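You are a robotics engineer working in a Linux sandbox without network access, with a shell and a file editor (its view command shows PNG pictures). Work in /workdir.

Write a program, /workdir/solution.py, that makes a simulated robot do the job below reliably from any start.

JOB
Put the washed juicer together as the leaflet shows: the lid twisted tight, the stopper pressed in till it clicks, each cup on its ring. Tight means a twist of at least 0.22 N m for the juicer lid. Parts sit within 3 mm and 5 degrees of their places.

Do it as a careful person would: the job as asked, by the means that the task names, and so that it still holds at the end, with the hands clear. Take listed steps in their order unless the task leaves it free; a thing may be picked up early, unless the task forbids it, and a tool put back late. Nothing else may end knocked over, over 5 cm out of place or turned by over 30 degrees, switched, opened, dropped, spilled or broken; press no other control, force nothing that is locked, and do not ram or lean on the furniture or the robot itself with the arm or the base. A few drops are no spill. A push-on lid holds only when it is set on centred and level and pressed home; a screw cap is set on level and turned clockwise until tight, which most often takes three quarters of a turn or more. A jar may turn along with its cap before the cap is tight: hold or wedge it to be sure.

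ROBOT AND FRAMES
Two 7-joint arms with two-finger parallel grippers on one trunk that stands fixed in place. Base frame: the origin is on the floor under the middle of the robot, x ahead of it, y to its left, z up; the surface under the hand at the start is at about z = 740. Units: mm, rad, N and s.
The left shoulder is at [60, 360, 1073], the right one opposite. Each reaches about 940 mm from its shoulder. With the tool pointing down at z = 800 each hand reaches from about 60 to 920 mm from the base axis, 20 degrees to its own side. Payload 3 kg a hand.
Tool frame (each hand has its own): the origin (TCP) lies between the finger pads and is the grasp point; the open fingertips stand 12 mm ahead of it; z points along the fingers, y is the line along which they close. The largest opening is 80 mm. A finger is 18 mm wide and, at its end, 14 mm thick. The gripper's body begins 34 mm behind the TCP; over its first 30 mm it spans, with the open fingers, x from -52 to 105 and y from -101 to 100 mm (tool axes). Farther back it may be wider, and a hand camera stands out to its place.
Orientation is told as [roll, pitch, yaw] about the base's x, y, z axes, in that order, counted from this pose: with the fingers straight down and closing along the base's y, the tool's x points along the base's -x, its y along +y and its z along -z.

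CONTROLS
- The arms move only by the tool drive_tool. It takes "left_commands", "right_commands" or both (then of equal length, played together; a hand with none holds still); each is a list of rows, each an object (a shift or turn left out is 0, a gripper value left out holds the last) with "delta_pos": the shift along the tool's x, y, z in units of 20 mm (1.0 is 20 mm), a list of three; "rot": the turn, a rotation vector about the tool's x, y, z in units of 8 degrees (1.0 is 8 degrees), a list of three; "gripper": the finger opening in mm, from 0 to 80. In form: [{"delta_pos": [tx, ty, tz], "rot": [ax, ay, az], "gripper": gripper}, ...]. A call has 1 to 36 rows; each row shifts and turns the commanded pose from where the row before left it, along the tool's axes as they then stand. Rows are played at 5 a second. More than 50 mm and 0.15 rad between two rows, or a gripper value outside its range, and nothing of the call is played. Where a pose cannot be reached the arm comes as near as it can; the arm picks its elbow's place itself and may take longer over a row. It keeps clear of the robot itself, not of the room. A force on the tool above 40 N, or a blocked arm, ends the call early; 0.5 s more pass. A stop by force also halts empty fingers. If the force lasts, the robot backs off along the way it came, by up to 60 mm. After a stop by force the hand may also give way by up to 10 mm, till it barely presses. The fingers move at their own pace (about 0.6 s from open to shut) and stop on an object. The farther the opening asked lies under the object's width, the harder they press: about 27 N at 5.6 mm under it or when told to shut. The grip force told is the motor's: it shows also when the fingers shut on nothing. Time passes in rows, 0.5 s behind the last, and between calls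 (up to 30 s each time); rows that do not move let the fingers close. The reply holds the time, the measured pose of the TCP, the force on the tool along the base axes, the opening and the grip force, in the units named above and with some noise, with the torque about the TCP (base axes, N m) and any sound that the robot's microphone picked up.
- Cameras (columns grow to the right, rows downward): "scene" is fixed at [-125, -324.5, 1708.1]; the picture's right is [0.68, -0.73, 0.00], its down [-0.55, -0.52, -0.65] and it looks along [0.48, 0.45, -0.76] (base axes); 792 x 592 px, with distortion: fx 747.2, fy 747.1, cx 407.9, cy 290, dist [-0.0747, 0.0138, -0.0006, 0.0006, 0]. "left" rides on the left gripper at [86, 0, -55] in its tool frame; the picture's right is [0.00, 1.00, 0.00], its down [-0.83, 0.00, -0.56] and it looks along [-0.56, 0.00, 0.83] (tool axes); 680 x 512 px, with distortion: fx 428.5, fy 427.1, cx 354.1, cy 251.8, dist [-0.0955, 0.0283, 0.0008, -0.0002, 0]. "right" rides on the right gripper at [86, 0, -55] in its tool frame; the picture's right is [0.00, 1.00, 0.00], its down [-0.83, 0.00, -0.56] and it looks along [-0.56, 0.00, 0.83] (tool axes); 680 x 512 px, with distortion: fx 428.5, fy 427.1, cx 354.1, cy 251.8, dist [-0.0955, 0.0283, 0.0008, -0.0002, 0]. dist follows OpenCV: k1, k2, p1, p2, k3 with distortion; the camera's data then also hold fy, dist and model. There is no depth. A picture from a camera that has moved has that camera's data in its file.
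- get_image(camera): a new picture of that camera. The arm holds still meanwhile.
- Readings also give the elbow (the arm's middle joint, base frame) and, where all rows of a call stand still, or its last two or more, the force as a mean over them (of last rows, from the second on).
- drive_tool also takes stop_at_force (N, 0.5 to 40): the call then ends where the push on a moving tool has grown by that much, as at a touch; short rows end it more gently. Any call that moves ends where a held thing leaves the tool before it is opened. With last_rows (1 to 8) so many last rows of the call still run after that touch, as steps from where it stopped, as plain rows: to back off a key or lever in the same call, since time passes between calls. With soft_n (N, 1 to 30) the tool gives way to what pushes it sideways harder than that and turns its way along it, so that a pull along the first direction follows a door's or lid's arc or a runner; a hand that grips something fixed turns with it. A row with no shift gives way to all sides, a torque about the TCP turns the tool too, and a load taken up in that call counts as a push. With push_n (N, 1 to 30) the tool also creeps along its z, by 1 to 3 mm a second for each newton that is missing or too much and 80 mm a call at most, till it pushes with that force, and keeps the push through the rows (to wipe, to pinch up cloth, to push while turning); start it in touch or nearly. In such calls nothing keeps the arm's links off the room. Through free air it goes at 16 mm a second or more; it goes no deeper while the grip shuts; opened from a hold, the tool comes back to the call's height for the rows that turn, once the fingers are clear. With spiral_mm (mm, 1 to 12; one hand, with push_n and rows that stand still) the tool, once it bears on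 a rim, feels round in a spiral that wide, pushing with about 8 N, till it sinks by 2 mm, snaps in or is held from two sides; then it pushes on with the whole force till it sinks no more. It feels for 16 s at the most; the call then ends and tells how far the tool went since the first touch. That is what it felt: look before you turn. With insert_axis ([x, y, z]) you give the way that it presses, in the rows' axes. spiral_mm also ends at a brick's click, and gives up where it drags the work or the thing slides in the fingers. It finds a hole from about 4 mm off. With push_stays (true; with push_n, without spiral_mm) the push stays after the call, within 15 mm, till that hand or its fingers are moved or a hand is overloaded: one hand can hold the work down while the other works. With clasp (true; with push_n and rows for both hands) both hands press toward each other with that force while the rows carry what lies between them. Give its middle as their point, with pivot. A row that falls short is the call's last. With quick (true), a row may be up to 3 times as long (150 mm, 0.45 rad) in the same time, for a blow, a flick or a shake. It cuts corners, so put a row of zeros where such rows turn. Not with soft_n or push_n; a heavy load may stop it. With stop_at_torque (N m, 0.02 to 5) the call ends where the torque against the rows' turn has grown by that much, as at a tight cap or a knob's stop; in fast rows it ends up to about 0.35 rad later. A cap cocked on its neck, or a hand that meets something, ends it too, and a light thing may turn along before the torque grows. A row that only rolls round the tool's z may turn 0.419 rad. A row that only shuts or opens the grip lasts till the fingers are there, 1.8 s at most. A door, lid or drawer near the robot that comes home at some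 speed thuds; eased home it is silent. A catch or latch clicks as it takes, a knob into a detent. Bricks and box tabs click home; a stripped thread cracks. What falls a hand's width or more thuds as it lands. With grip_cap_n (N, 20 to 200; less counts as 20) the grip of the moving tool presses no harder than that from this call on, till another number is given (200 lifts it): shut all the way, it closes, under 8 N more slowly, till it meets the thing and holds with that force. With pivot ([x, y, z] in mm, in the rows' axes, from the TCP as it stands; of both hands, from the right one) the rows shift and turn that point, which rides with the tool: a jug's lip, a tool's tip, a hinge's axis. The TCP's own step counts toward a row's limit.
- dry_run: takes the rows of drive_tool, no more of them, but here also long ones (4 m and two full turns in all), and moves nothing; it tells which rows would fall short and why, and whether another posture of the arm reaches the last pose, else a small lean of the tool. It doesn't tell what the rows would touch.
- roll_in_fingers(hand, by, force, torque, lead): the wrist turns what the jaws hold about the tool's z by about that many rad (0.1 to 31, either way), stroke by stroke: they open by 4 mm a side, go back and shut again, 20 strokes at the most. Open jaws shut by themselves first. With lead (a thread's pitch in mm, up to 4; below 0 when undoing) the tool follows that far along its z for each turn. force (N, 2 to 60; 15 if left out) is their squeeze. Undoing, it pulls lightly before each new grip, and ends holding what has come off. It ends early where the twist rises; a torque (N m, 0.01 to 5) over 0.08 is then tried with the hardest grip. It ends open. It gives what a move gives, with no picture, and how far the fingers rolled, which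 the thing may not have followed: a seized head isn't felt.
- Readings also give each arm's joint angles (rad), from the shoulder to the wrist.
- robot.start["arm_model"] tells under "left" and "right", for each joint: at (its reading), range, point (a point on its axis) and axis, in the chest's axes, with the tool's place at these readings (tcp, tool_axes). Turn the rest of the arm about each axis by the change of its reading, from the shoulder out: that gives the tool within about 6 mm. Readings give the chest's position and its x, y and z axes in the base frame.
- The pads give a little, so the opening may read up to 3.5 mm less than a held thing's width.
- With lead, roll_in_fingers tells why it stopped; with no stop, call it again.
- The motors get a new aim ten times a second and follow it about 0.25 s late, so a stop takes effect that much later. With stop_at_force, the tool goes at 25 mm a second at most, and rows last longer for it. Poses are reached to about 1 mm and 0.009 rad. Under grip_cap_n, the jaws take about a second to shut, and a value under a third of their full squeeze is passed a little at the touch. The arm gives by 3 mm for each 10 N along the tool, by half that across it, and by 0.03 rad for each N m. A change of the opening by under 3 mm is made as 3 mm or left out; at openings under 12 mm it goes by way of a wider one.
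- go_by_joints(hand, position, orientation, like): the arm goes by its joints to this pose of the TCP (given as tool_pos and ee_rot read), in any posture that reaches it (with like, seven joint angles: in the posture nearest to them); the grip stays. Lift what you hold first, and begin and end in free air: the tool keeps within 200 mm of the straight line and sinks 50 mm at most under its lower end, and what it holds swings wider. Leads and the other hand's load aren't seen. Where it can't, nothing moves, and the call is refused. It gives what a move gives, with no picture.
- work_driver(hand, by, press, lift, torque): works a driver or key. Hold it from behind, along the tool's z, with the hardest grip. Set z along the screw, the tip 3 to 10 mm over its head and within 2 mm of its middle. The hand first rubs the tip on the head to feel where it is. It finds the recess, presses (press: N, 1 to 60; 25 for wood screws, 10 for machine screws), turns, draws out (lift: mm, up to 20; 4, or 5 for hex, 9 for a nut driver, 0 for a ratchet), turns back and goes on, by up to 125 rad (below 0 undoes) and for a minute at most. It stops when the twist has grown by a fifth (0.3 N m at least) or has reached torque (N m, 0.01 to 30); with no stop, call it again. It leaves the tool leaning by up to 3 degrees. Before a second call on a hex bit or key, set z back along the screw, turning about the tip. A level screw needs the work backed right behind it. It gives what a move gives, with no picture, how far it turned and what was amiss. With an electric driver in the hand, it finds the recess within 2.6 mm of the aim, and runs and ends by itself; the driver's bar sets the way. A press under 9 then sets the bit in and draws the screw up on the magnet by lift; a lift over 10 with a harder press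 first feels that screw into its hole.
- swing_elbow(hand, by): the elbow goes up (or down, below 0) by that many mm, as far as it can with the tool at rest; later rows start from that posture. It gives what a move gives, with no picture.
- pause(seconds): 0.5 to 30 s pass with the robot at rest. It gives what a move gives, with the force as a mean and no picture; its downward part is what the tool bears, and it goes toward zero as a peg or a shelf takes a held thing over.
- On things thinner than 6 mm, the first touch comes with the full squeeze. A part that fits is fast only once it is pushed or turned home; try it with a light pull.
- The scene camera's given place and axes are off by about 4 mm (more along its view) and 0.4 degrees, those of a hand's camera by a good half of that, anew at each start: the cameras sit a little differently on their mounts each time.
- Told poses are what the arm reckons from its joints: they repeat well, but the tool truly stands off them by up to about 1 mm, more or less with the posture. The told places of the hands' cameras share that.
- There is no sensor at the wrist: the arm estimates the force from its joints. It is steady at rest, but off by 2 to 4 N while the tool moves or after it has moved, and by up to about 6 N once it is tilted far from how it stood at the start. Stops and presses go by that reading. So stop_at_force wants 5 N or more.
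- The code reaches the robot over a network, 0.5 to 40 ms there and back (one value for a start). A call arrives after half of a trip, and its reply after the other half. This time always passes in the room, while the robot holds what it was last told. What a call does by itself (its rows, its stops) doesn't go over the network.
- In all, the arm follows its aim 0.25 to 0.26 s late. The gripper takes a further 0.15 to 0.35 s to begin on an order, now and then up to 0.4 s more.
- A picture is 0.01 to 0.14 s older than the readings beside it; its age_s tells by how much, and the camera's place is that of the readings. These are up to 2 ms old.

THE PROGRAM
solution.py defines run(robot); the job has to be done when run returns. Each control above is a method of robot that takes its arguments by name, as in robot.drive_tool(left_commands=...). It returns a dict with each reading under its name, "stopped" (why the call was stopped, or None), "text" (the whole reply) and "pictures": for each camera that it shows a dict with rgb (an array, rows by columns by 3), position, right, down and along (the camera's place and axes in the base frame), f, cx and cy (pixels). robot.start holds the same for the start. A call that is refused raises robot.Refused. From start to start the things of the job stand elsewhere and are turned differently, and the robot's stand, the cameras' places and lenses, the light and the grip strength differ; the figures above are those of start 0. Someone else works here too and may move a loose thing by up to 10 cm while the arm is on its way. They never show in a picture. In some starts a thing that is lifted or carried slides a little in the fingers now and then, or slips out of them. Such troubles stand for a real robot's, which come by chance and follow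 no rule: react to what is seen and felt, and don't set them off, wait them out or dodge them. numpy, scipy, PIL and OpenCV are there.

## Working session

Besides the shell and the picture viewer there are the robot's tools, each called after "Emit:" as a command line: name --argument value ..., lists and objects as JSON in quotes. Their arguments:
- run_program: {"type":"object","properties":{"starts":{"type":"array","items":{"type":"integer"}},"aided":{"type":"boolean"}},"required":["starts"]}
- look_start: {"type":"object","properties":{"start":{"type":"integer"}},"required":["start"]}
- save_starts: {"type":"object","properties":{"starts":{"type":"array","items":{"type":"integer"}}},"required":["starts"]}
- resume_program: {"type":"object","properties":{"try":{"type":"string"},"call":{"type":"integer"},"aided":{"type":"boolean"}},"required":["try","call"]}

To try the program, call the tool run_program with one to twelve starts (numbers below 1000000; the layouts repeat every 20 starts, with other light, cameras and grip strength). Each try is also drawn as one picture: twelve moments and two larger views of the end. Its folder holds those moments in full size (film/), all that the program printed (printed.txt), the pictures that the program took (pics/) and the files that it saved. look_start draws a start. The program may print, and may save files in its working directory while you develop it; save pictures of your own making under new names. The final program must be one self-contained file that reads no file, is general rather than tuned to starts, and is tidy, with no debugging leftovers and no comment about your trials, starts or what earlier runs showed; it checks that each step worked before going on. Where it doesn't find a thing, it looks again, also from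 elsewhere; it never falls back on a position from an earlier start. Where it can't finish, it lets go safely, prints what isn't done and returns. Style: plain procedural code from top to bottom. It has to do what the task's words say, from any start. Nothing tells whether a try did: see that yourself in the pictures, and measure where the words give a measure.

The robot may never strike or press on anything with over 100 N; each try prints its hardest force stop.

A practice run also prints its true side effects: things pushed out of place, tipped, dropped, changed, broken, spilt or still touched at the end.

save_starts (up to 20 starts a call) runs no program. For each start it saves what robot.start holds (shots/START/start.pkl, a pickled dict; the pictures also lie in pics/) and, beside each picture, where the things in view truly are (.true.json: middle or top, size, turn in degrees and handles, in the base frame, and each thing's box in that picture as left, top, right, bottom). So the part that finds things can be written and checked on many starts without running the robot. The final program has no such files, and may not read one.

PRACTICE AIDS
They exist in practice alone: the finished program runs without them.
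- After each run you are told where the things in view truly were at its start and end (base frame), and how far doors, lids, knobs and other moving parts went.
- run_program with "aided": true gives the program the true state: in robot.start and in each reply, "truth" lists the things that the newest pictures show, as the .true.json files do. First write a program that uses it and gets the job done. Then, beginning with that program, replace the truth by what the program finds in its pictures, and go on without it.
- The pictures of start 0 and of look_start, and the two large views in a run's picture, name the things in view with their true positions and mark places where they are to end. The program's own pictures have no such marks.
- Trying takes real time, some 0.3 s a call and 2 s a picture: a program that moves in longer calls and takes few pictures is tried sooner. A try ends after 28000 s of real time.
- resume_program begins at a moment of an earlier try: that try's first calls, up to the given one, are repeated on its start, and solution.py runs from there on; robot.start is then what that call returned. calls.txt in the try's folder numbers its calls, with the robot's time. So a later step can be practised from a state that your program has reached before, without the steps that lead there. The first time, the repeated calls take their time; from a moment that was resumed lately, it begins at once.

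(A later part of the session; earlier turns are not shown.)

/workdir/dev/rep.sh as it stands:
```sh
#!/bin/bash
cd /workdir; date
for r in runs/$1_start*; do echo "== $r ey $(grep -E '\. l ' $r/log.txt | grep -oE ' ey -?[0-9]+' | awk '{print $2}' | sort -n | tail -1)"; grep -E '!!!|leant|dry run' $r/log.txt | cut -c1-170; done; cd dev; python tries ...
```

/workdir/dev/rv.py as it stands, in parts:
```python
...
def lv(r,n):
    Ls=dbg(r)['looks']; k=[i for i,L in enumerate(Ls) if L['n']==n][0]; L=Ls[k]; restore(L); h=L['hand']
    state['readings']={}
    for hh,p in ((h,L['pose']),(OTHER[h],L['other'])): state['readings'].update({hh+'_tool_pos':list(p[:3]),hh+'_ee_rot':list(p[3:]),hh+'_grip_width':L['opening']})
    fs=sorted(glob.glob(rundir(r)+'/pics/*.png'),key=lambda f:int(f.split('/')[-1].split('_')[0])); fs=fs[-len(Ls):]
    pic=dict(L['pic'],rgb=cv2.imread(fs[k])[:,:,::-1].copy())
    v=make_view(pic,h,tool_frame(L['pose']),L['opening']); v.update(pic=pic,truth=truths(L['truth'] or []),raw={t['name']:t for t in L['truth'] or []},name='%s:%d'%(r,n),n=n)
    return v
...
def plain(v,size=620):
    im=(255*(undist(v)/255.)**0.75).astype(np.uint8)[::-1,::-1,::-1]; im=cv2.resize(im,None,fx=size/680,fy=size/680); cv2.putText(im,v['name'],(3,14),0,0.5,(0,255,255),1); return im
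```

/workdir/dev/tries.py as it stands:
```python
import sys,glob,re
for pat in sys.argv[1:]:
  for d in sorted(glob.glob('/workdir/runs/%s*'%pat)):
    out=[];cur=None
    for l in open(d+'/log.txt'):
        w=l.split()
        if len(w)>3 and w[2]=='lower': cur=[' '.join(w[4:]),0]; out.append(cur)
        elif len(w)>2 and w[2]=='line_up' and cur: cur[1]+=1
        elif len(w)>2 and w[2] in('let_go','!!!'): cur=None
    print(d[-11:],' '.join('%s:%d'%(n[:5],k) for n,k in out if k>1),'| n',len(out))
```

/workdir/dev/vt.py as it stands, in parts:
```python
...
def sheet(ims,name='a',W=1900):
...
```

```bash
cd /workdir && grep -nE '===== |!!!' runs/035_start134/log.txt | head -50
```

```text
1:   0    0.0 ===== survey cpu 1
57:  56   49.5 ===== make_room bowl cpu 85
58:  56   49.5 ===== make_room seal cpu 85
59:  56   49.5 ===== make_room cage cpu 86
60:  56   49.5 ===== make_room strainer cpu 86
61:  56   49.5 ===== make_room auger cpu 87
62:  56   49.5 ===== make_room lid cpu 87
63:  56   49.5 ===== make_room gate cpu 87
64:  56   49.5 ===== make_room stopper cpu 87
65:  56   49.5 ===== make_room hopper cpu 88
66:  56   49.5 ===== make_room pusher cpu 88
67:  56   49.5 ===== make_room pulp cup cpu 88
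68:  56   49.5 ===== make_room juice cup cpu 89
69:  56   49.5 ===== put_on bowl cpu 89
114:  90  119.7 ===== put_on seal cpu 91
126:  99  132.4 !!! reach_for the seal is not where it was
161: 130  181.4 !!! reach_for the seal is not where it was
198: 163  233.1 !!! reach_for the seal is not where it was
291: 239  339.9 ===== press_seal cpu 122
304: 249  351.1 ===== put_on cage cpu 123
354: 288  397.7 ===== put_on strainer cpu 125
394: 317  435.4 ===== put_on auger cpu 128
613: 493  609.3 !!! lower the auger does not go on to its seat
631: 507  611.3 !!! travel no clear way for the right hand
648: 520  614.7 !!! travel no clear way for the right hand
665: 533  617.7 !!! travel no clear way for the right hand
682: 546  621.1 !!! travel no clear way for the right hand
699: 559  624.5 !!! travel no clear way for the right hand
716: 572  627.6 !!! travel no clear way for the right hand
733: 585  630.9 !!! travel no clear way for the right hand
734: 585  630.9 ===== empty_hands cpu 145
750: 598  633.8 !!! travel no clear way for the right hand
767: 611  636.4 !!! travel no clear way for the right hand
784: 624  639.0 !!! travel no clear way for the right hand
801: 637  641.4 !!! travel no clear way for the right hand
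818: 650  643.8 !!! travel no clear way for the right hand
835: 663  646.0 !!! travel no clear way for the right hand
852: 676  648.8 !!! travel no clear way for the right hand
868: 688  648.8 !!! travel no clear way for the right hand
869: 688  648.8 ===== park left cpu 156
870: 688  648.8 ===== park right cpu 156
884: 700  648.8 !!! travel no clear way for the right hand
900: 712  648.8 !!! travel no clear way for the right hand
916: 724  648.8 !!! travel no clear way for the right hand
932: 736  648.8 !!! travel no clear way for the right hand
948: 748  648.8 !!! travel no clear way for the right hand
964: 760  648.8 !!! travel no clear way for the right hand
980: 772  648.8 !!! travel no clear way for the right hand
996: 784  648.8 !!! travel no clear way for the right hand
```

```bash
cd /workdir && sed -i "s/grep -E '!!!|leant|dry run' \$r\/log.txt | cut -c1-170/grep -E '!!!|leant' \$r\/log.txt | cut -c1-170 | head -12; echo \"dry refusals \$(grep -c 'dry run' \$r\/log.txt)\"/" dev/rep.sh && sed -n 114,291p runs/035_start134/log.txt | grep -v '      \. ' | cut -c1-200
```

```text
  90  119.7 ===== put_on seal cpu 91
  90  119.7 take seal ('left', (8, 33.5, 10, 0), 0, 0, 0, 0)
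  90  119.7 reach_for seal left
  91  121.6 travel left
  96  128.1    fit seal q 0.80 moved [-0.8, 0.3, -0.1] yaw 0.0 tilt 0.0 ERR [-0.4, -0.2, -0.1] yaw 0.0 truetilt 0 age 0
  99  132.4    fit seal q 0.23 moved [-0.1, 0.1, 0.6] yaw 0.0 tilt 0.0 ERR [-0.5, -0.1, 0.6] yaw 0.0 truetilt 0 age 0
  99  132.4 !!! reach_for the seal is not where it was
  99  132.4 recover
 100  135.6 find seal
 101  136.8 travel left
 105  142.2 travel left
 108  144.4 travel left
 112  148.0    search seal q 0.63 [701.9, 87.8] ERR [-0.1, -0.2, 0.6] yaw 0.0 truetilt 0 age 0
 112  148.0    fallen seal q 0.41 tilt 179 ERR [-0.5, -0.0, 3.8] yaw 0.0 truetilt 0 age 0 spots [[702.0, 88.0], [700.0, 94.0], [556.0, 102.0], [712.0, 102.0], [712.0, 86.0]] cpu 7
 112  148.0 take seal ('right', (8, 33.5, 10, 0), 0, 0, 0, 0)
 112  148.0 reach_for seal right
 112  148.0 travel left
 119  164.6 travel right
 127  176.9    fit seal q 0.64 moved [0.2, 0.1, -0.2] yaw 0.0 tilt 0.0 ERR [0.1, -0.1, 0.3] yaw 0.0 truetilt 0 age 0
 130  181.4    fit seal q 0.21 moved [-0.2, 0.2, 0.2] yaw 0.0 tilt 0.0 ERR [-0.2, 0.1, 0.8] yaw 0.0 truetilt 0 age 0
 130  181.4 !!! reach_for the seal is not where it was
 130  181.4 recover
 131  184.6 find seal
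 131  184.6 travel right
 138  196.9 travel left
 144  203.5 travel left
 148  206.8 travel left
 152  210.1    search seal q 0.64 [702.3, 87.5] ERR [0.3, -0.5, 0.0] yaw 0.0 truetilt 0 age 0
 152  210.1    fallen seal q 0.44 tilt 178 ERR [0.3, -0.4, 2.8] yaw 0.0 truetilt 0 age 0 spots [[702.0, 88.0], [700.0, 94.0], [556.0, 102.0], [708.0, 106.0], [712.0, 86.0]] cpu 6
 152  210.1 take seal ('left', (8, 33.5, 10, 0), 0, 0, 0, 0)
 152  210.1 reach_for seal left
 153  218.2 travel left
 160  228.8    fit seal q 0.80 moved [-0.6, 0.4, -0.1] yaw 0.0 tilt 0.0 ERR [-0.3, -0.1, -0.1] yaw 0.0 truetilt 0 age 0
 163  233.1    fit seal q 0.23 moved [-0.4, -0.1, 0.6] yaw 0.0 tilt 0.0 ERR [-0.7, -0.2, 0.7] yaw 0.0 truetilt 0 age 0
 163  233.1 !!! reach_for the seal is not where it was
 163  233.1 recover
 164  236.3 find seal
 165  237.7 travel left
 169  243.1 travel left
 172  245.3 travel left
 176  248.9    search seal q 0.67 [702.3, 87.4] ERR [0.3, -0.6, 0.2] yaw 0.0 truetilt 0 age 0
 176  248.9    fallen seal q 0.45 tilt 179 ERR [0.2, -0.4, 3.3] yaw 0.0 truetilt 0 age 0 spots [[702.0, 88.0], [704.0, 98.0], [696.0, 86.0], [556.0, 102.0], [712.0, 86.0]] cpu 5
 176  248.9 move_on_table seal
 176  248.9 take seal ('left', (8, 33.5, 10, 0), 10, 0, 0, 0)
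 176  248.9 reach_for seal left
 177  256.5 travel left
 184  267.1    fit seal q 0.64 moved [-0.6, 0.3, -0.2] yaw 0.0 tilt 0.0 ERR [-0.3, -0.3, 0.0] yaw 0.0 truetilt 0 age 0
 187  271.4    fit seal q 0.25 moved [-0.3, 0.0, 0.0] yaw 0.0 tilt 0.0 ERR [-0.6, -0.2, 0.2] yaw 0.0 truetilt 0 age 0
 191  276.1 set_aside left
 191  276.1 travel left
 196  285.4    fit seal q 0.50 moved [0.7, -0.7, -0.4] yaw 0.0 tilt 0.0 ERR [0.3, -0.8, -0.8] yaw 0.0 truetilt 0 age 0
 201  292.2 let_go left
 204  295.5    fit seal q 0.79 moved [-0.7, 0.4, -0.2] yaw 0.0 tilt 0.0 ERR [0.4, -0.9, -0.2] yaw 0.0 truetilt 0 age 0
 204  295.5 take seal ('right', (8, 33.5, 10, 0), 0, 0, 0, 0)
 204  295.5 reach_for seal right
 204  295.5 travel left
 210  304.2 travel right
 216  312.2    fit seal q 0.80 moved [0.1, 0.1, -0.3] yaw 0.0 tilt 0.0 ERR [0.5, -0.7, -0.3] yaw 0.0 truetilt 0 age 0
 219  316.7    fit seal q 0.77 moved [-0.4, 0.4, 0.5] yaw 0.0 tilt 0.0 ERR [0.1, -0.3, 0.5] yaw 0.0 truetilt 0 age 0
 223  320.9 travel right
 226  324.1 line_up right seal
 227  324.1    fit seal q 0.37 moved [0.9, 0.7, -0.1] yaw 0.0 tilt 0.4 ERR [0.8, 0.3, -0.2] yaw 0.0 truetilt 0 age 0
 227  324.1    fit motor q 0.61 moved [-0.2, -0.2, 1.0] yaw -0.2 tilt 0.0 ERR [0.6, -1.0, 1.0] yaw 0.2 truetilt 0 age 0
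 227  324.1 lower right seal
 230  327.6 line_up right seal
 231  327.6    fit seal q 0.43 moved [0.3, -0.0, -0.2] yaw 0.0 tilt 0.3 ERR [0.8, 0.4, -0.1] yaw 0.0 truetilt 0 age 0
 231  327.6    fit motor q 0.59 moved [-0.3, 0.6, 0.9] yaw -0.1 tilt 0.0 ERR [0.4, -0.5, 0.9] yaw 0.2 truetilt 0 age 0
 236  335.2 let_go right
 238  339.9 check_seated right seal
 239  339.9    fit motor q 0.59 moved [-0.2, -0.4, 0.8] yaw -0.0 tilt 0.0 ERR [0.2, -0.8, 0.8] yaw 0.1 truetilt 0 age 0
 239  339.9    fit seal q 0.74 moved [-0.9, 0.2, 0.2] yaw 0.0 tilt 0.1 ERR [0.2, -0.7, -0.5] yaw 0.0 truetilt 0 age 0
 239  339.9 ===== press_seal cpu 122
```

```bash
cd /workdir && sed -n 394,500p runs/035_start134/log.txt | cut -c1-190
```

```text
 317  435.4 ===== put_on auger cpu 128
 317  435.4 take auger ('right', (66, 22, 6, 0), 0, 0, 0, 0)
 317  435.4 reach_for auger right
 317  435.4 travel left
 319  436.9      . l 1 [596.1, 28.1, 1030.3] [0.0, 0.3, -2.2] F [0.5, 0.6, 0.0] Tz 0.08 w 16.5 0.1 el 29 ey 296 q13 [0.2, 0.39]  
 320  438.5      . l 5 [537.7, 194.1, 1029.9] [-0.1, 0.3, -1.1] F [-0.8, -0.7, -2.0] Tz 0.12 w 16.5 0.2 el 7 ey 334 q13 [0.04, 0.29]  
 321  440.0      . l 5 [479.6, 359.6, 1030.9] [0.0, 0.0, -0.1] F [0.2, -0.5, -0.9] Tz 0.1 w 16.5 0.0 el 9 ey 351 q13 [-0.08, 0.08]  
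 322  441.8      . l 6 [479.4, 359.5, 1260.3] [0.1, -0.2, 0.0] F [-1.0, 0.5, -1.7] Tz 0.01 w 16.5 0.0 el 10 ey 350 q13 [-0.08, 0.06]  
 323  442.9      . r 1 [480.6, -359.3, 1260.0] [-0.1, 0.1, -0.3] F [-0.9, -0.2, -0.2] Tz 0.0 w 42.8 0.0 el 21 ey -339 q13 [-0.18, 0.14]  
 323  442.9 travel right
 325  444.1      . r 3 [480.5, -359.0, 1143.9] [-0.1, 0.2, -0.3] F [0.5, 1.3, -0.3] Tz 0.06 w 42.8 0.1 el 21 ey -339 q13 [-0.16, 0.14]  
 326  445.2      . r 3 [480.4, -359.5, 1026.7] [-0.1, 0.2, -0.2] F [0.2, 0.9, -0.5] Tz 0.01 w 42.8 0.0 el 16 ey -344 q13 [-0.16, 0.15]  
 327  447.0      . r 6 [443.0, -147.3, 1026.6] [-0.3, 0.1, -0.3] F [-0.9, 1.2, 0.2] Tz 0.07 w 42.8 0.0 el 42 ey -325 q13 [0.05, 0.45]  
 328  448.3      . r 4 [442.8, -147.6, 888.0] [0.2, -0.1, 0.2] F [0.9, -0.5, -0.1] Tz 0.07 w 42.8 0.0 el 3 ey -320 q13 [0.02, 0.48]  
 329  448.3    fit auger q 0.60 moved [0.7, 0.6, -0.3] yaw 0.0 tilt 0.0 ERR [0.0, 0.5, -0.3] yaw 0.0 truetilt 0 age 0
 330  450.4      . r 3 [442.8, -147.3, 856.2] [0.3, -0.1, 0.3] F [0.1, 0.6, 0.0] Tz 0.01 w 42.8 0.0 el 19 ey -321 q13 [0.03, 0.46]  
 331  452.7      . r 9 [443.4, -147.4, 812.5] [-0.1, 0.2, -0.2] F [0.6, -0.6, -0.6] Tz 0.09 w 42.8 0.0 el 40 ey -320 q13 [0.05, 0.4]  
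 332  452.7    fit auger q 0.41 moved [-0.2, -0.1, 0.2] yaw 0.0 tilt 0.0 ERR [-0.1, 0.4, 0.2] yaw 0.0 truetilt 0 age 0
 333  453.7      . r 1 [443.3, -147.6, 812.5] [-0.1, 0.2, -0.3] F [0.6, -0.6, -0.5] Tz 0.05 w 42.8 0.0 el 40 ey -320 q13 [0.05, 0.4]  
 334  454.4      . r 1 [442.3, -148.5, 811.4] [0.0, -0.5, 0.3] F [0.8, 0.1, -0.5] Tz 0.03 w 42.8 0.1 el 39 ey -320 q13 [0.06, 0.38]  
 335  456.1      . r 3 [442.3, -148.5, 811.5] [0.0, -0.5, 0.3] F [0.6, 0.0, -0.1] Tz 0.02 w 21.3 35.6 el 39 ey -320 q13 [0.06, 0.38]  
 336  457.3      . r 3 [442.0, -147.1, 841.8] [-0.1, 0.0, -0.2] F [1.0, 0.4, -1.5] Tz -0.06 w 21.3 36.3 el 28 ey -322 q13 [0.01, 0.47]  
 336  457.3 travel right
 338  458.9      . r 5 [443.1, -147.8, 1004.8] [-0.2, 0.0, -0.2] F [0.3, 0.6, -1.3] Tz -0.06 w 21.3 36.1 el 41 ey -322 q13 [0.02, 0.49]  
 339  460.6      . r 6 [596.3, -9.2, 1005.3] [0.3, 0.2, -1.8] F [-0.3, -0.5, -0.9] Tz 0.03 w 21.3 35.8 el 46 ey -298 q13 [0.12, 0.52]  
 339  460.6 line_up right auger
 340  460.6    fit auger q 0.21 moved [0.0, -0.8, 0.3] yaw -0.0 tilt 1.0 ERR [0.6, 0.1, 0.1] yaw 0.0 truetilt 1 age 0
 340  460.6    fit auger q 0.21 moved [0.0, -0.8, 0.3] yaw -0.0 tilt 1.0 ERR [0.6, 0.1, 0.1] yaw 0.0 truetilt 1 age 0
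 340  460.6    fit auger q 0.34 moved [6.0, 0.0, -8.3] yaw -0.0 tilt 7.8 ERR [0.9, 0.6, -8.8] yaw 0.0 truetilt 1 age 0
 340  460.6    fit auger q 0.33 moved [-0.0, -0.0, 0.0] yaw -0.0 tilt 7.9 ERR [0.9, 0.5, -8.8] yaw 0.0 truetilt 1 age 0
 340  460.6    fit motor q 0.59 moved [-0.3, -0.7, 1.0] yaw 0.0 tilt 0.0 ERR [-0.1, -1.5, 1.0] yaw 0.2 truetilt 0 age 0
 340  460.6 lower right auger
 341  462.1      . r 2 [600.7, -11.2, 1013.2] [-0.8, 8.1, -1.9] F [-0.3, 0.9, -1.7] Tz 0.01 w 21.3 36.3 el 50 ey -295 q13 [0.12, 0.52]  
 342  462.8      . r 1 [601.4, -10.6, 1012.6] [-0.8, 8.0, -1.9] F [-0.3, 1.3, -2.0] Tz 0.03 w 21.3 36.2 el 50 ey -295 q13 [0.12, 0.52]  
 343  465.6      . r 11 [601.9, -10.3, 957.8] [-0.8, 8.0, -1.9] F [1.1, 0.3, -1.6] Tz 0.07 w 21.3 35.8 el 59 ey -295 q13 [0.11, 0.53]  
 343  465.6 line_up right auger
 344  465.6    fit auger q 0.30 moved [-0.8, -0.9, 0.1] yaw -0.0 tilt 0.7 ERR [-0.9, -0.7, -8.9] yaw 0.0 truetilt 9 age 0
 344  465.6    fit motor q 0.58 moved [0.3, 0.5, 1.1] yaw -0.0 tilt 0.0 ERR [0.2, -1.1, 1.1] yaw 0.1 truetilt 0 age 0
 345  466.9      . r 1 [601.7, -10.4, 957.9] [0.0, 7.4, -2.3] F [0.2, 0.9, -2.1] Tz 0.11 w 21.3 35.8 el 59 ey -296 q13 [0.1, 0.53]  
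 346  468.2      . r 4 [601.4, -10.4, 949.7] [0.3, 7.8, -1.7] F [-0.4, -0.2, -1.5] Tz 0.17 w 21.3 36.4 el 60 ey -296 q13 [0.1, 0.53]  
 347  470.4      . r 7 [602.6, -10.1, 938.0] [-0.4, 7.5, -1.9] F [0.9, 1.2, -0.9] Tz -0.02 w 21.3 35.8 el 61 ey -294 q13 [0.12, 0.52]  stopped in row 7 (right hand): the force on the tool ch
 347  470.4 turn_in_auger right
 348  471.5      . r 3 [602.7, -9.5, 936.4] [-0.8, 7.3, -5.5] F [2.6, 1.2, 1.6] Tz 0.01 w 21.3 36.2 el 59 ey -292 q13 [0.13, 0.5]  
 349  472.6      . r 3 [602.2, -9.0, 934.4] [-1.4, 7.2, -9.8] F [2.3, 1.7, 1.6] Tz 0.13 w 21.3 36.1 el 58 ey -290 q13 [0.14, 0.49]  
 350  474.0      . r 4 [601.7, -9.2, 931.7] [-1.3, 7.2, -10.1] F [1.6, 1.1, -2.4] Tz 0.1 w 21.3 36.1 el 58 ey -290 q13 [0.14, 0.49]  stopped in row 4 (right hand): the force on the tool chan
 351  475.1      . r 3 [601.6, -9.5, 931.7] [-1.1, 7.3, -9.9] F [1.5, 2.2, -0.3] Tz 0.02 w 21.3 35.9 el 57 ey -290 q13 [0.14, 0.49]  stopped in row 3 (right hand): the force on the tool chan
 352  476.2      . r 3 [601.1, -10.2, 957.2] [-1.6, 7.8, -9.9] F [0.0, 0.7, -2.9] Tz 0.04 w 21.3 35.8 el 54 ey -291 q13 [0.14, 0.5]  
 352  476.2 line_up right auger
 353  476.2    fit auger q 0.35 moved [6.4, 0.6, 0.3] yaw -0.1 tilt 4.4 ERR [-0.2, -0.1, -8.2] yaw 0.0 truetilt 4 age 0
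 353  476.2    fit auger q 0.34 moved [0.0, 0.0, 0.0] yaw -0.0 tilt 4.4 ERR [-0.2, -0.1, -8.2] yaw 0.0 truetilt 4 age 0
 353  476.2    fit motor q 0.61 moved [-0.1, 0.2, 1.1] yaw -0.0 tilt 0.0 ERR [0.0, -0.9, 1.1] yaw 0.1 truetilt 0 age 0
 354  477.5      . r 1 [601.4, -9.9, 957.2] [-1.4, 12.1, -9.4] F [-0.2, -0.6, -2.1] Tz 0.05 w 21.3 36.0 el 57 ey -292 q13 [0.13, 0.5]  
 355  478.2      . r 1 [602.2, -11.4, 958.1] [-1.4, 12.1, -9.9] F [0.3, -0.6, -1.9] Tz 0.11 w 21.3 36.0 el 56 ey -292 q13 [0.12, 0.5]  
 356  479.5      . r 4 [601.4, -10.6, 948.9] [-1.5, 12.1, -9.9] F [0.4, 0.7, -1.8] Tz 0.21 w 21.3 35.9 el 57 ey -291 q13 [0.13, 0.5]  
 357  481.4      . r 7 [601.1, -11.2, 938.0] [-1.1, 12.4, -9.9] F [1.7, 1.3, 0.7] Tz 0.16 w 21.3 36.4 el 58 ey -291 q13 [0.13, 0.5]  stopped in row 7 (right hand): the force on the tool chan
 358  482.7      . r 2 [601.8, -10.8, 938.0] [-1.4, 11.9, -9.5] F [1.3, -0.3, 0.2] Tz 0.21 w 21.3 36.0 el 58 ey -290 q13 [0.13, 0.49]  stopped in row 2 (right hand): the force on the tool ch
 358  482.7 turn_in_auger right
 359  483.8      . r 3 [601.6, -10.9, 938.0] [-1.8, 12.0, -13.5] F [1.7, 1.4, 2.8] Tz 0.17 w 21.3 35.7 el 57 ey -290 q13 [0.14, 0.48]  
 360  484.9      . r 3 [601.6, -10.6, 938.0] [-2.8, 12.0, -17.6] F [0.3, 1.2, 3.2] Tz 0.07 w 21.3 36.1 el 55 ey -288 q13 [0.15, 0.47]  
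 361  486.1      . r 3 [601.3, -10.3, 938.0] [-3.6, 11.5, -21.9] F [1.2, 1.3, 4.7] Tz 0.09 w 21.3 36.7 el 53 ey -287 q13 [0.16, 0.46]  
 362  487.2      . r 3 [601.1, -10.3, 938.0] [-4.3, 11.3, -25.9] F [1.3, 2.0, 3.4] Tz 0.09 w 21.3 35.8 el 52 ey -286 q13 [0.17, 0.44]  
 363  488.4      . r 3 [601.4, -10.4, 938.0] [-5.3, 11.2, -29.7] F [-0.1, 0.8, 3.9] Tz -0.01 w 21.3 36.1 el 50 ey -284 q13 [0.18, 0.43]  
 364  489.5      . r 3 [601.1, -10.2, 938.1] [-5.8, 10.6, -33.9] F [-0.4, 2.0, 6.1] Tz 0.21 w 21.3 36.1 el 49 ey -283 q13 [0.19, 0.42]  
 365  490.6      . r 3 [601.2, -10.7, 938.1] [-6.6, 10.2, -37.9] F [0.2, 2.2, 4.3] Tz 0.21 w 21.3 36.3 el 47 ey -282 q13 [0.2, 0.4]  
 366  491.8      . r 3 [602.0, -10.5, 938.1] [-7.5, 9.8, -42.1] F [0.3, -0.1, 4.2] Tz 0.13 w 21.3 36.8 el 45 ey -280 q13 [0.22, 0.39]  
 367  492.9      . r 3 [602.1, -10.6, 938.2] [-8.2, 9.4, -45.9] F [0.7, 0.3, 4.5] Tz 0.02 w 21.3 35.5 el 44 ey -279 q13 [0.22, 0.38]  
 368  494.1      . r 3 [601.5, -10.6, 938.2] [-8.4, 8.8, -50.0] F [1.4, 1.8, 3.8] Tz 0.05 w 21.3 35.7 el 42 ey -278 q13 [0.23, 0.37]  
 369  495.2      . r 3 [601.3, -10.7, 938.4] [-9.1, 7.8, -53.9] F [0.2, 0.9, 3.9] Tz 0.04 w 21.3 36.0 el 40 ey -276 q13 [0.25, 0.35]  
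 370  496.3      . r 3 [601.2, -10.3, 938.5] [-9.7, 7.1, -58.1] F [2.7, 2.3, 3.4] Tz 0.08 w 21.3 35.9 el 39 ey -275 q13 [0.26, 0.34]  
 371  497.5      . r 3 [601.7, -10.5, 938.5] [-10.2, 6.6, -62.1] F [0.4, 1.2, 4.0] Tz 0.08 w 21.3 36.2 el 38 ey -274 q13 [0.26, 0.33]  
 372  498.6      . r 3 [601.7, -10.7, 938.6] [-10.7, 5.7, -65.8] F [0.4, 0.6, 3.7] Tz 0.06 w 21.3 36.1 el 36 ey -272 q13 [0.28, 0.31]  
 373  499.8      . r 3 [601.5, -10.2, 938.7] [-10.9, 5.0, -69.6] F [2.3, 2.3, 3.5] Tz -0.02 w 21.3 35.7 el 35 ey -271 q13 [0.29, 0.3]  
 374  501.0      . r 3 [601.4, -10.3, 938.7] [-11.0, 4.5, -73.8] F [1.2, 2.7, 4.2] Tz 0.07 w 21.3 36.1 el 33 ey -270 q13 [0.3, 0.29]  
 375  502.1      . r 3 [601.6, -10.4, 938.8] [-11.8, 3.8, -77.9] F [0.7, 2.2, 4.0] Tz 0.01 w 21.3 35.2 el 31 ey -269 q13 [0.3, 0.28]  
 376  503.2      . r 3 [601.8, -10.6, 938.8] [-11.9, 3.1, -81.7] F [0.8, 1.9, 3.9] Tz 0.07 w 21.3 35.7 el 30 ey -268 q13 [0.31, 0.27]  
 377  504.4      . r 3 [601.8, -10.7, 938.9] [-12.1, 2.2, -85.5] F [0.9, 1.4, 4.4] Tz 0.04 w 21.3 35.8 el 29 ey -267 q13 [0.32, 0.26]  
 378  505.5      . r 3 [602.0, -10.5, 938.9] [-12.2, 1.1, -89.4] F [0.7, 1.0, 4.6] Tz 0.06 w 21.3 36.4 el 20 ey -259 q13 [0.39, 0.18]  
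 379  506.7      . r 3 [602.3, -10.9, 939.0] [-12.4, 0.3, -93.2] F [1.6, 0.7, 3.5] Tz 0.16 w 21.3 36.0 el 3 ey -239 q13 [0.56, -0.03]  
 380  507.8      . r 3 [601.8, -10.8, 939.1] [-11.9, -0.5, -97.2] F [1.4, 1.7, 4.4] Tz 0.11 w 21.3 35.7 el 28 ey -218 q13 [0.75, -0.25]  
 381  508.9      . r 3 [602.4, -11.1, 939.1] [-12.1, -1.1, -101.1] F [1.4, 0.5, 4.2] Tz -0.03 w 21.3 36.3 el 52 ey -198 q13 [0.91, -0.44]  
 382  510.1      . r 3 [602.6, -10.7, 939.2] [-12.0, -2.2, 254.9] F [0.7, 0.0, 5.8] Tz -0.14 w 21.3 35.8 el 79 ey -174 q13 [1.07, -0.66]  
 383  511.3      . r 7 [602.6, -11.3, 939.2] [-11.8, -2.1, 254.8] F [1.9, -0.2, 1.2] Tz -0.05 w 21.3 35.8 el 87 ey -168 q13 [1.11, -0.71]  stopped in row 3 (right hand): the force on the too
 384  512.5      . r 7 [602.5, -10.5, 939.3] [-11.9, -2.5, 254.9] F [1.6, -0.3, 0.5] Tz -0.04 w 21.3 35.8 el 87 ey -168 q13 [1.11, -0.7]  stopped in row 4 (right hand): the force on the tool
 385  513.5      . r 2 [601.6, -10.6, 956.5] [-12.0, -2.6, 254.9] F [0.0, 0.3, -1.7] Tz 0.1 w 21.3 35.7 el 90 ey -167 q13 [1.14, -0.75]  
 385  513.5 line_up right auger
 386  513.5    fit auger q 0.28 moved [-0.2, 0.4, -0.1] yaw -0.0 tilt 18.2 ERR [-1.6, -1.4, -7.9] yaw 0.0 truetilt 13 age 0
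 386  513.5    fit motor q 0.37 moved [-0.1, -0.4, 0.2] yaw -0.2 tilt 0.0 ERR [-0.1, -1.3, 0.2] yaw -0.1 truetilt 0 age 0
 387  514.9      . r 3 [595.0, -15.4, 957.0] [-1.6, 12.2, 257.4] F [-0.3, -1.2, -1.2] Tz 0.04 w 21.3 36.1 el 79 ey -198 q13 [1.23, -0.75]  
 388  515.6      . r 1 [595.6, -14.4, 957.9] [-1.2, 12.0, 257.0] F [0.6, 0.0, -0.9] Tz -0.03 w 21.3 36.3 el 80 ey -197 q13 [1.24, -0.76]  
 389  517.0      . r 4 [594.9, -15.0, 948.8] [-1.5, 12.6, 257.4] F [0.5, -0.5, -1.0] Tz -0.01 w 21.3 35.8 el 80 ey -196 q13 [1.22, -0.74]  
 390  519.1      . r 7 [595.7, -14.9, 938.1] [-1.4, 11.9, 257.1] F [0.4, -0.9, -0.8] Tz 0.03 w 21.3 35.5 el 82 ey -191 q13 [1.22, -0.73]  stopped in row 7 (right hand): the force on the tool
 391  520.2      . r 2 [595.7, -14.9, 938.1] [-1.4, 12.0, 257.1] F [0.2, -1.1, -0.1] Tz 0.03 w 21.3 35.8 el 82 ey -191 q13 [1.21, -0.72]  stopped in row 2 (right hand): the force on the tool
 391  520.2 turn_in_auger right
 392  521.3      . r 3 [595.8, -15.1, 938.0] [-1.7, 12.1, 253.5] F [0.3, -2.7, 5.1] Tz 0.02 w 21.3 36.0 el 84 ey -190 q13 [1.22, -0.73]  
 393  522.5      . r 3 [595.7, -14.9, 938.0] [-2.5, 11.9, 249.3] F [-0.5, -1.4, 3.9] Tz -0.06 w 21.3 36.0 el 85 ey -189 q13 [1.23, -0.74]  
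 394  523.6      . r 3 [596.2, -14.8, 938.0] [-3.4, 11.5, 245.1] F [2.2, -2.6, 4.5] Tz -0.02 w 21.3 35.9 el 87 ey -187 q13 [1.24, -0.75]  
 395  524.7      . r 3 [596.0, -14.5, 938.1] [-4.3, 11.1, 241.0] F [0.7, -2.0, 5.1] Tz -0.04 w 21.3 36.0 el 113 ey -166 q13 [1.36, -0.9]  
 396  525.9      . r 3 [595.6, -15.4, 938.0] [-5.4, 10.8, 236.9] F [-0.3, -3.3, 2.3] Tz 0.0 w 21.3 36.4 el 145 ey -141 q13 [1.47, -1.06]  
 397  527.0      . r 3 [595.2, -14.8, 938.2] [-5.9, 10.9, 233.0] F [1.1, -2.7, 3.2] Tz 0.08 w 21.3 36.2 el 184 ey -113 q13 [1.57, -1.21]  
 398  528.1      . r 3 [595.6, -15.8, 938.1] [-6.5, 10.0, 229.1] F [-0.4, -1.9, 5.3] Tz 0.09 w 21.3 36.0 el 250 ey -71 q13 [1.65, -1.41]  
 399  528.9      . r 3 [594.8, -14.8, 938.3] [-6.4, 10.0, 229.2] F [0.7, -2.8, 3.7] Tz 0.05 w 21.3 36.2 el 255 ey -68 q13 [1.66, -1.43]  right hand out of reach, approached as far as the arm
 400  529.6      . r 3 [594.7, -14.0, 938.3] [-6.6, 10.0, 229.2] F [-0.5, -1.5, 3.5] Tz -0.02 w 21.3 36.1 el 306 ey -47 q13 [1.68, -1.57]  right hand out of reach, approached as far as the a
 401  530.4      . r 3 [594.7, -14.0, 938.3] [-6.5, 10.0, 229.2] F [-0.6, -1.4, 3.4] Tz -0.03 w 21.3 35.8 el 306 ey -47 q13 [1.68, -1.57]  right hand out of reach, approached as far as the a
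 402  531.1      . r 3 [594.7, -14.0, 938.3] [-6.5, 10.0, 229.2] F [-0.5, -1.5, 3.4] Tz -0.03 w 21.3 36.1 el 306 ey -47 q13 [1.68, -1.57]  right hand out of reach, approached as far as the a
 403  531.8      . r 3 [594.7, -14.0, 938.3] [-6.5, 10.0, 229.2] F [-0.5, -1.4, 3.6] Tz -0.02 w 21.3 35.9 el 306 ey -47 q13 [1.68, -1.57]  right hand out of reach, approached as far as the a
 404  532.6      . r 3 [594.7, -13.9, 938.3] [-6.5, 10.1, 229.2] F [-0.8, -1.7, 3.5] Tz -0.03 w 21.3 36.1 el 306 ey -47 q13 [1.68, -1.57]  right hand out of reach, approached as far as the a
 405  533.3      . r 3 [594.7, -13.9, 938.3] [-6.5, 10.1, 229.2] F [-0.7, -1.6, 3.5] Tz -0.04 w 21.3 35.3 el 306 ey -47 q13 [1.68, -1.57]  right hand out of reach, approached as far as the a
```

```bash
cd /workdir/dev && cat rv.py && cat t42.py && cat t15.py
```

```text
"""views from a logged run"""
import vt
from vt import *
exec(''.join(open(f).read() for f in sorted(glob.glob('/workdir/src/[e-z]_*.py'))), vars(vt))
from vt import *
_C={}
def rundir(r): return glob.glob('/workdir/runs/%s*'%r)[0]
def dbg(r):
    if r not in _C: _C[r]=pickle.load(open(rundir(r)+'/dbg.pkl','rb'))
    return _C[r]
def restore(L):
    import copy
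    where.clear(); where.update(copy.deepcopy(L['where'])); held.clear(); held.update(copy.deepcopy(L['held'])); mount.clear(); mount.update(L['mount']); state.update(copy.deepcopy(L['state']))
def lv(r,n):
    Ls=dbg(r)['looks']; k=[i for i,L in enumerate(Ls) if L['n']==n][0]; L=Ls[k]; restore(L); h=L['hand']
    state['readings']={}
    for hh,p in ((h,L['pose']),(OTHER[h],L['other'])): state['readings'].update({hh+'_tool_pos':list(p[:3]),hh+'_ee_rot':list(p[3:]),hh+'_grip_width':L['opening']})
    fs=sorted(glob.glob(rundir(r)+'/pics/*.png'),key=lambda f:int(f.split('/')[-1].split('_')[0])); fs=fs[-len(Ls):]
    pic=dict(L['pic'],rgb=cv2.imread(fs[k])[:,:,::-1].copy())
    v=make_view(pic,h,tool_frame(L['pose']),L['opening']); v.update(pic=pic,truth=truths(L['truth'] or []),raw={t['name']:t for t in L['truth'] or []},name='%s:%d'%(r,n),n=n)
    return v
def show(v,name,size=460,place=None,**k):
    if place is None: place=v['tool']@held[v['hand']][1] if v['hand'] in held and held[v['hand']][0]==name else where[name]
    return draw(v,[(name,place)],surroundings(name),size,**k)
def plain(v,size=620):
    im=(255*(undist(v)/255.)**0.75).astype(np.uint8)[::-1,::-1,::-1]; im=cv2.resize(im,None,fx=size/680,fy=size/680); cv2.putText(im,v['name'],(3,14),0,0.5,(0,255,255),1); return im
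from rv import *
ims=[]
for a in sys.argv[2:]:
    r,n=a.split(':'); v=lv(r,int(n)); h=v['hand']; name=sys.argv[1]
    ims.append(show(v,name,600)); see_load(h,v); ims.append(show(v,name,600))
sheet(ims,W=1900)
from rv import *
def crop(v,p,half,size=380):
    px,d=project(v,np.array(p,float)); r=int(half*v['lens'][0,0]/d); im=(255*(undist(v)/255.)**0.75).astype(np.uint8)[:,:,::-1]
    im=cv2.getRectSubPix(im,(2*r,2*r),tuple(map(float,px))); im=cv2.resize(im,(size,size),interpolation=cv2.INTER_CUBIC)[::-1,::-1].copy(); cv2.putText(im,v['name'],(3,14),0,0.5,(0,0,255),1); return im
if __name__=='__main__':
    r,name,half=sys.argv[1],sys.argv[2],float(sys.argv[3]); ims=[]
    for n in sys.argv[4:]:
        v=lv(r,int(n)); ims.append(crop(v,v['raw'][FULL[name]]['centre'],half))
    sheet(ims,W=1560)
```

```bash
cd /workdir/dev && export OMP_NUM_THREADS=1 OPENBLAS_NUM_THREADS=1 && cat > t46.py <<'EOF'
from rv import *
ims=[]
for a in sys.argv[1:]:
    r,n=a.split(':'); v=lv(r,int(n)); ims.append(plain(v,620))
sheet(ims,W=1900)
EOF
python t46.py 035_start134:99 035_start134:130 035_start134:340 035_start134:344 035_start134:332 035_start134:227
```

```text
(no output)
```

View /workdir/pics/a.png

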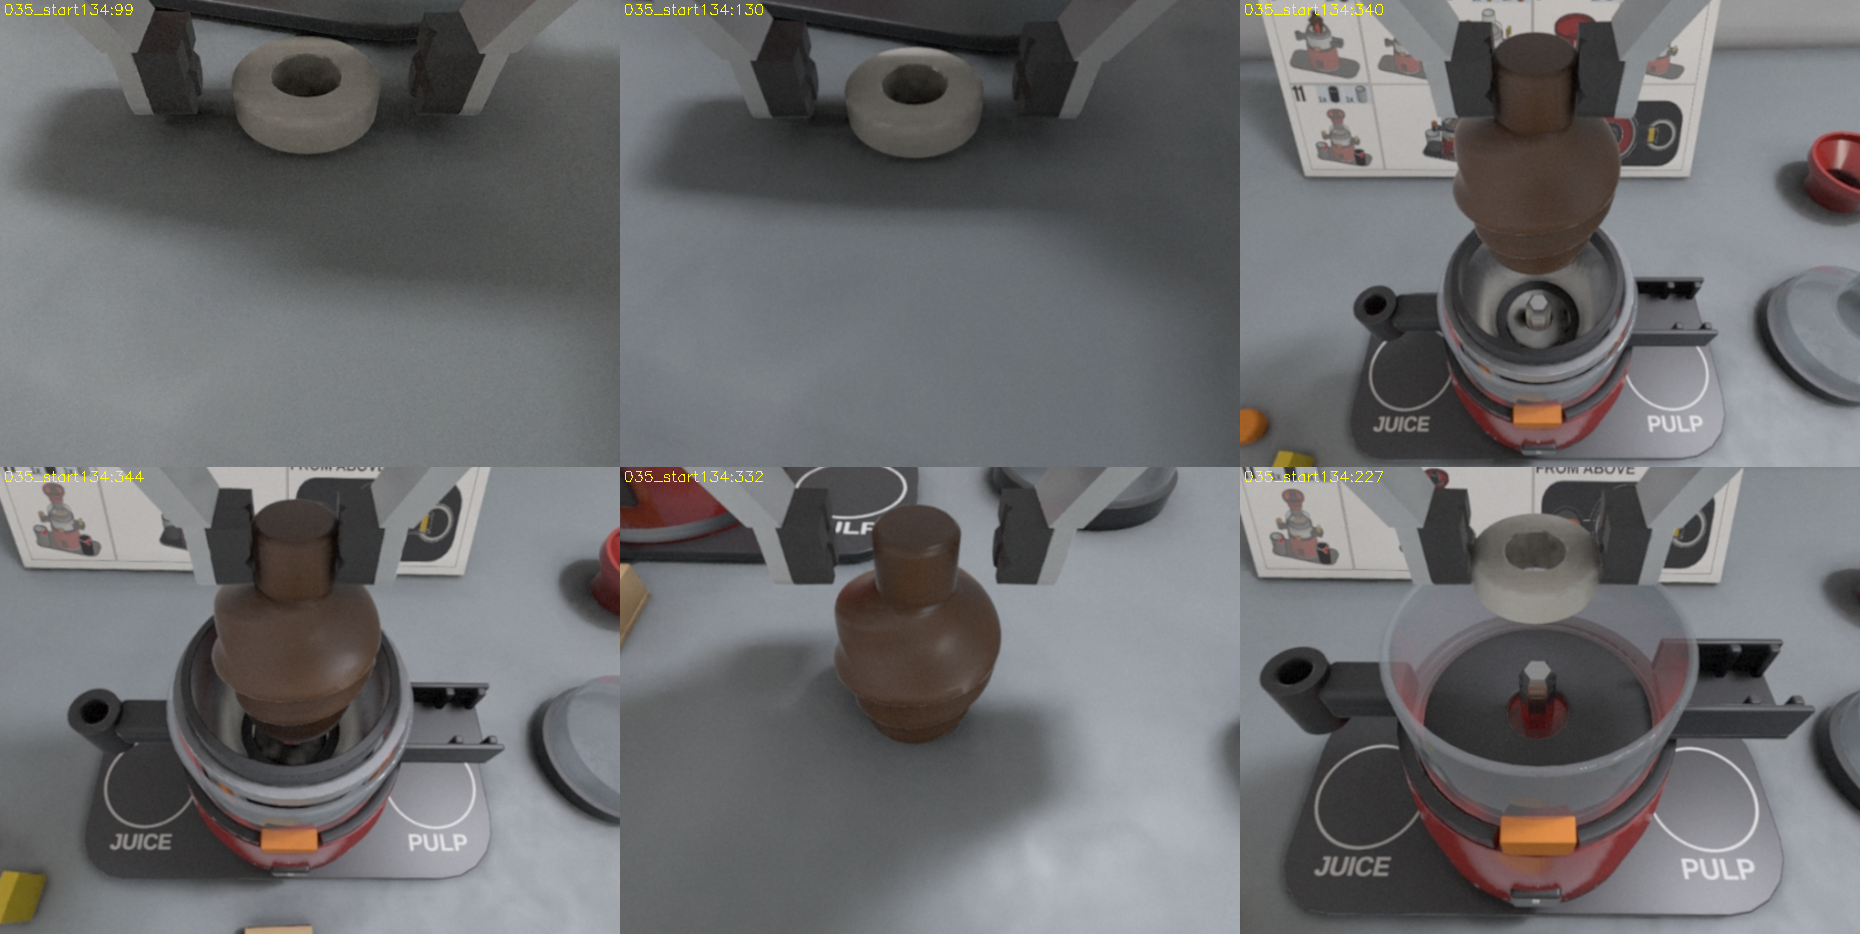

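```bash
cd /workdir/dev && export OMP_NUM_THREADS=1 OPENBLAS_NUM_THREADS=1 && cat vt.py | head -80 && python t42.py auger 035_start134:340 035_start134:344 035_start135:$(grep -m1 -A1 'line_up .* auger' ../runs/035_start135/log.txt | tail -1 | awk '{print $1}')
```

```text
import sys, glob, pickle, time, os
import numpy as np, cv2
exec(''.join(open(f).read() for f in sorted(glob.glob('/workdir/src/[a-d]_*.py'))), globals())
FULL={'motor':'juicer motor','leaflet':'juicer leaflet','block':'stopper block','hopper':'feed hopper','bowl':'juicer bowl','seal':'shaft seal','gate':'pulp gate','stopper':'spout stopper','auger':'juicer auger','cage':'sweeper cage','strainer':'juice strainer','lid':'juicer lid','pulp cup':'pulp cup','pusher':'food pusher','juice cup':'juice cup'}
def true_place(n,t):
    T=upright([t['centre'][0],t['centre'][1],t['foot_top_z'][0]],t['yaw']*DEG)
    if n=='bowl': T[:3,3]=carry(T,np.array([2.7,3.3,0]))
    return T
def truths(T):
    if isinstance(T,list): T={t['name']:t for t in T}
    return {n:true_place(n,T[f]) for n,f in FULL.items() if f in T}
def loadview(path,hand=None,told=False):
    d=pickle.load(open(path+'.pkl','rb')); p=d['pic']; r=d['r'] or {}
    C=np.array(p['position'],float); R=np.array([p['right'],p['down'],p['along']],float); u,_,v=np.linalg.svd(R); cam=frame(C,(u@v).T)
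    if hand is None:
        hand=min(HANDS,key=lambda h:np.linalg.norm(np.array(r[h+'_tool_pos'])-C))
    if hand+'_tool_pos' in r and not told: tool=tool_frame(np.array(list(r[hand+'_tool_pos'])+list(r[hand+'_ee_rot'])))
    else: tool=cam@np.linalg.inv(LENS)
    v=make_view(p,hand,tool,r.get(hand+'_grip_width',80)); v['pic']=p; v['truth']=truths(d['truth'] or []); v['name']=path.split('/')[-1]; v['told']=cam; v['r']=r
    return v
def undist(v):
    p=v['pic']; return cv2.undistort(p['rgb'],v['lens'],np.array(p['dist']))
def draw(v,group,others=[],size=460,edges=True,gain=0.7,full=False):
    m=expected(v,group,others,np.zeros(3)); im=(255*(undist(v)/255.)**gain).astype(np.uint8)[:,:,::-1]
    pts=m['pixels']
    if len(pts)==0 or full: lo=np.zeros(2,int); hi=v['size']
    else: lo=np.maximum(pts.min(0)-14,0).astype(int); hi=np.minimum(pts.max(0)+14,v['size']).astype(int)
    k=size/max(hi-lo)
    im=cv2.resize(im[lo[1]:hi[1],lo[0]:hi[0]],None,fx=k,fy=k,interpolation=cv2.INTER_CUBIC)
    if edges:
        for p in ((v['points']-lo+.5)*k).astype(int):
            if 0<=p[0]<im.shape[1] and 0<=p[1]<im.shape[0]: im[p[1],p[0]]=(255,255,0)
    if len(pts):
        ap=misses(m,np.zeros((1,6)))[1][0]/m['slack']
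        for p,a in zip((pts-lo+.5)*k-.5,ap): cv2.circle(im,(int(p[0]*8),int(p[1]*8)),9,(0,255,0) if a<1.2 else (255,0,255),-1,cv2.LINE_AA,3)
    im=im[::-1,::-1].copy(); cv2.putText(im,v['name'],(3,14),0,0.5,(0,255,255),1)
    return im
def sheet(ims,name='a',W=1900):
    rows=[];cur=[];w=0
    for i in ims:
        if w+i.shape[1]>W and cur: rows.append(cur);cur=[];w=0
        cur.append(i);w+=i.shape[1]
    rows.append(cur)
    W=max(sum(i.shape[1] for i in r) for r in rows)
    out=np.zeros((sum(max(i.shape[0] for i in r) for r in rows),W,3),np.uint8);y=0
    for r in rows:
        x=0
        for i in r: out[y:y+i.shape[0],x:x+i.shape[1]]=i;x+=i.shape[1]
        y+=max(i.shape[0] for i in r)
    cv2.imwrite('/workdir/pics/'+name+'.png',out)
def mount0():
    m=pickle.load(open('/workdir/dev/mount0.pkl','rb'))
    for h in HANDS:
        a=np.array([m[h[0]+str(i)] for i in range(6)]); mount[h]=frame(a[:3],Rotation.from_rotvec(-a[3:]/1000).as_matrix())
```

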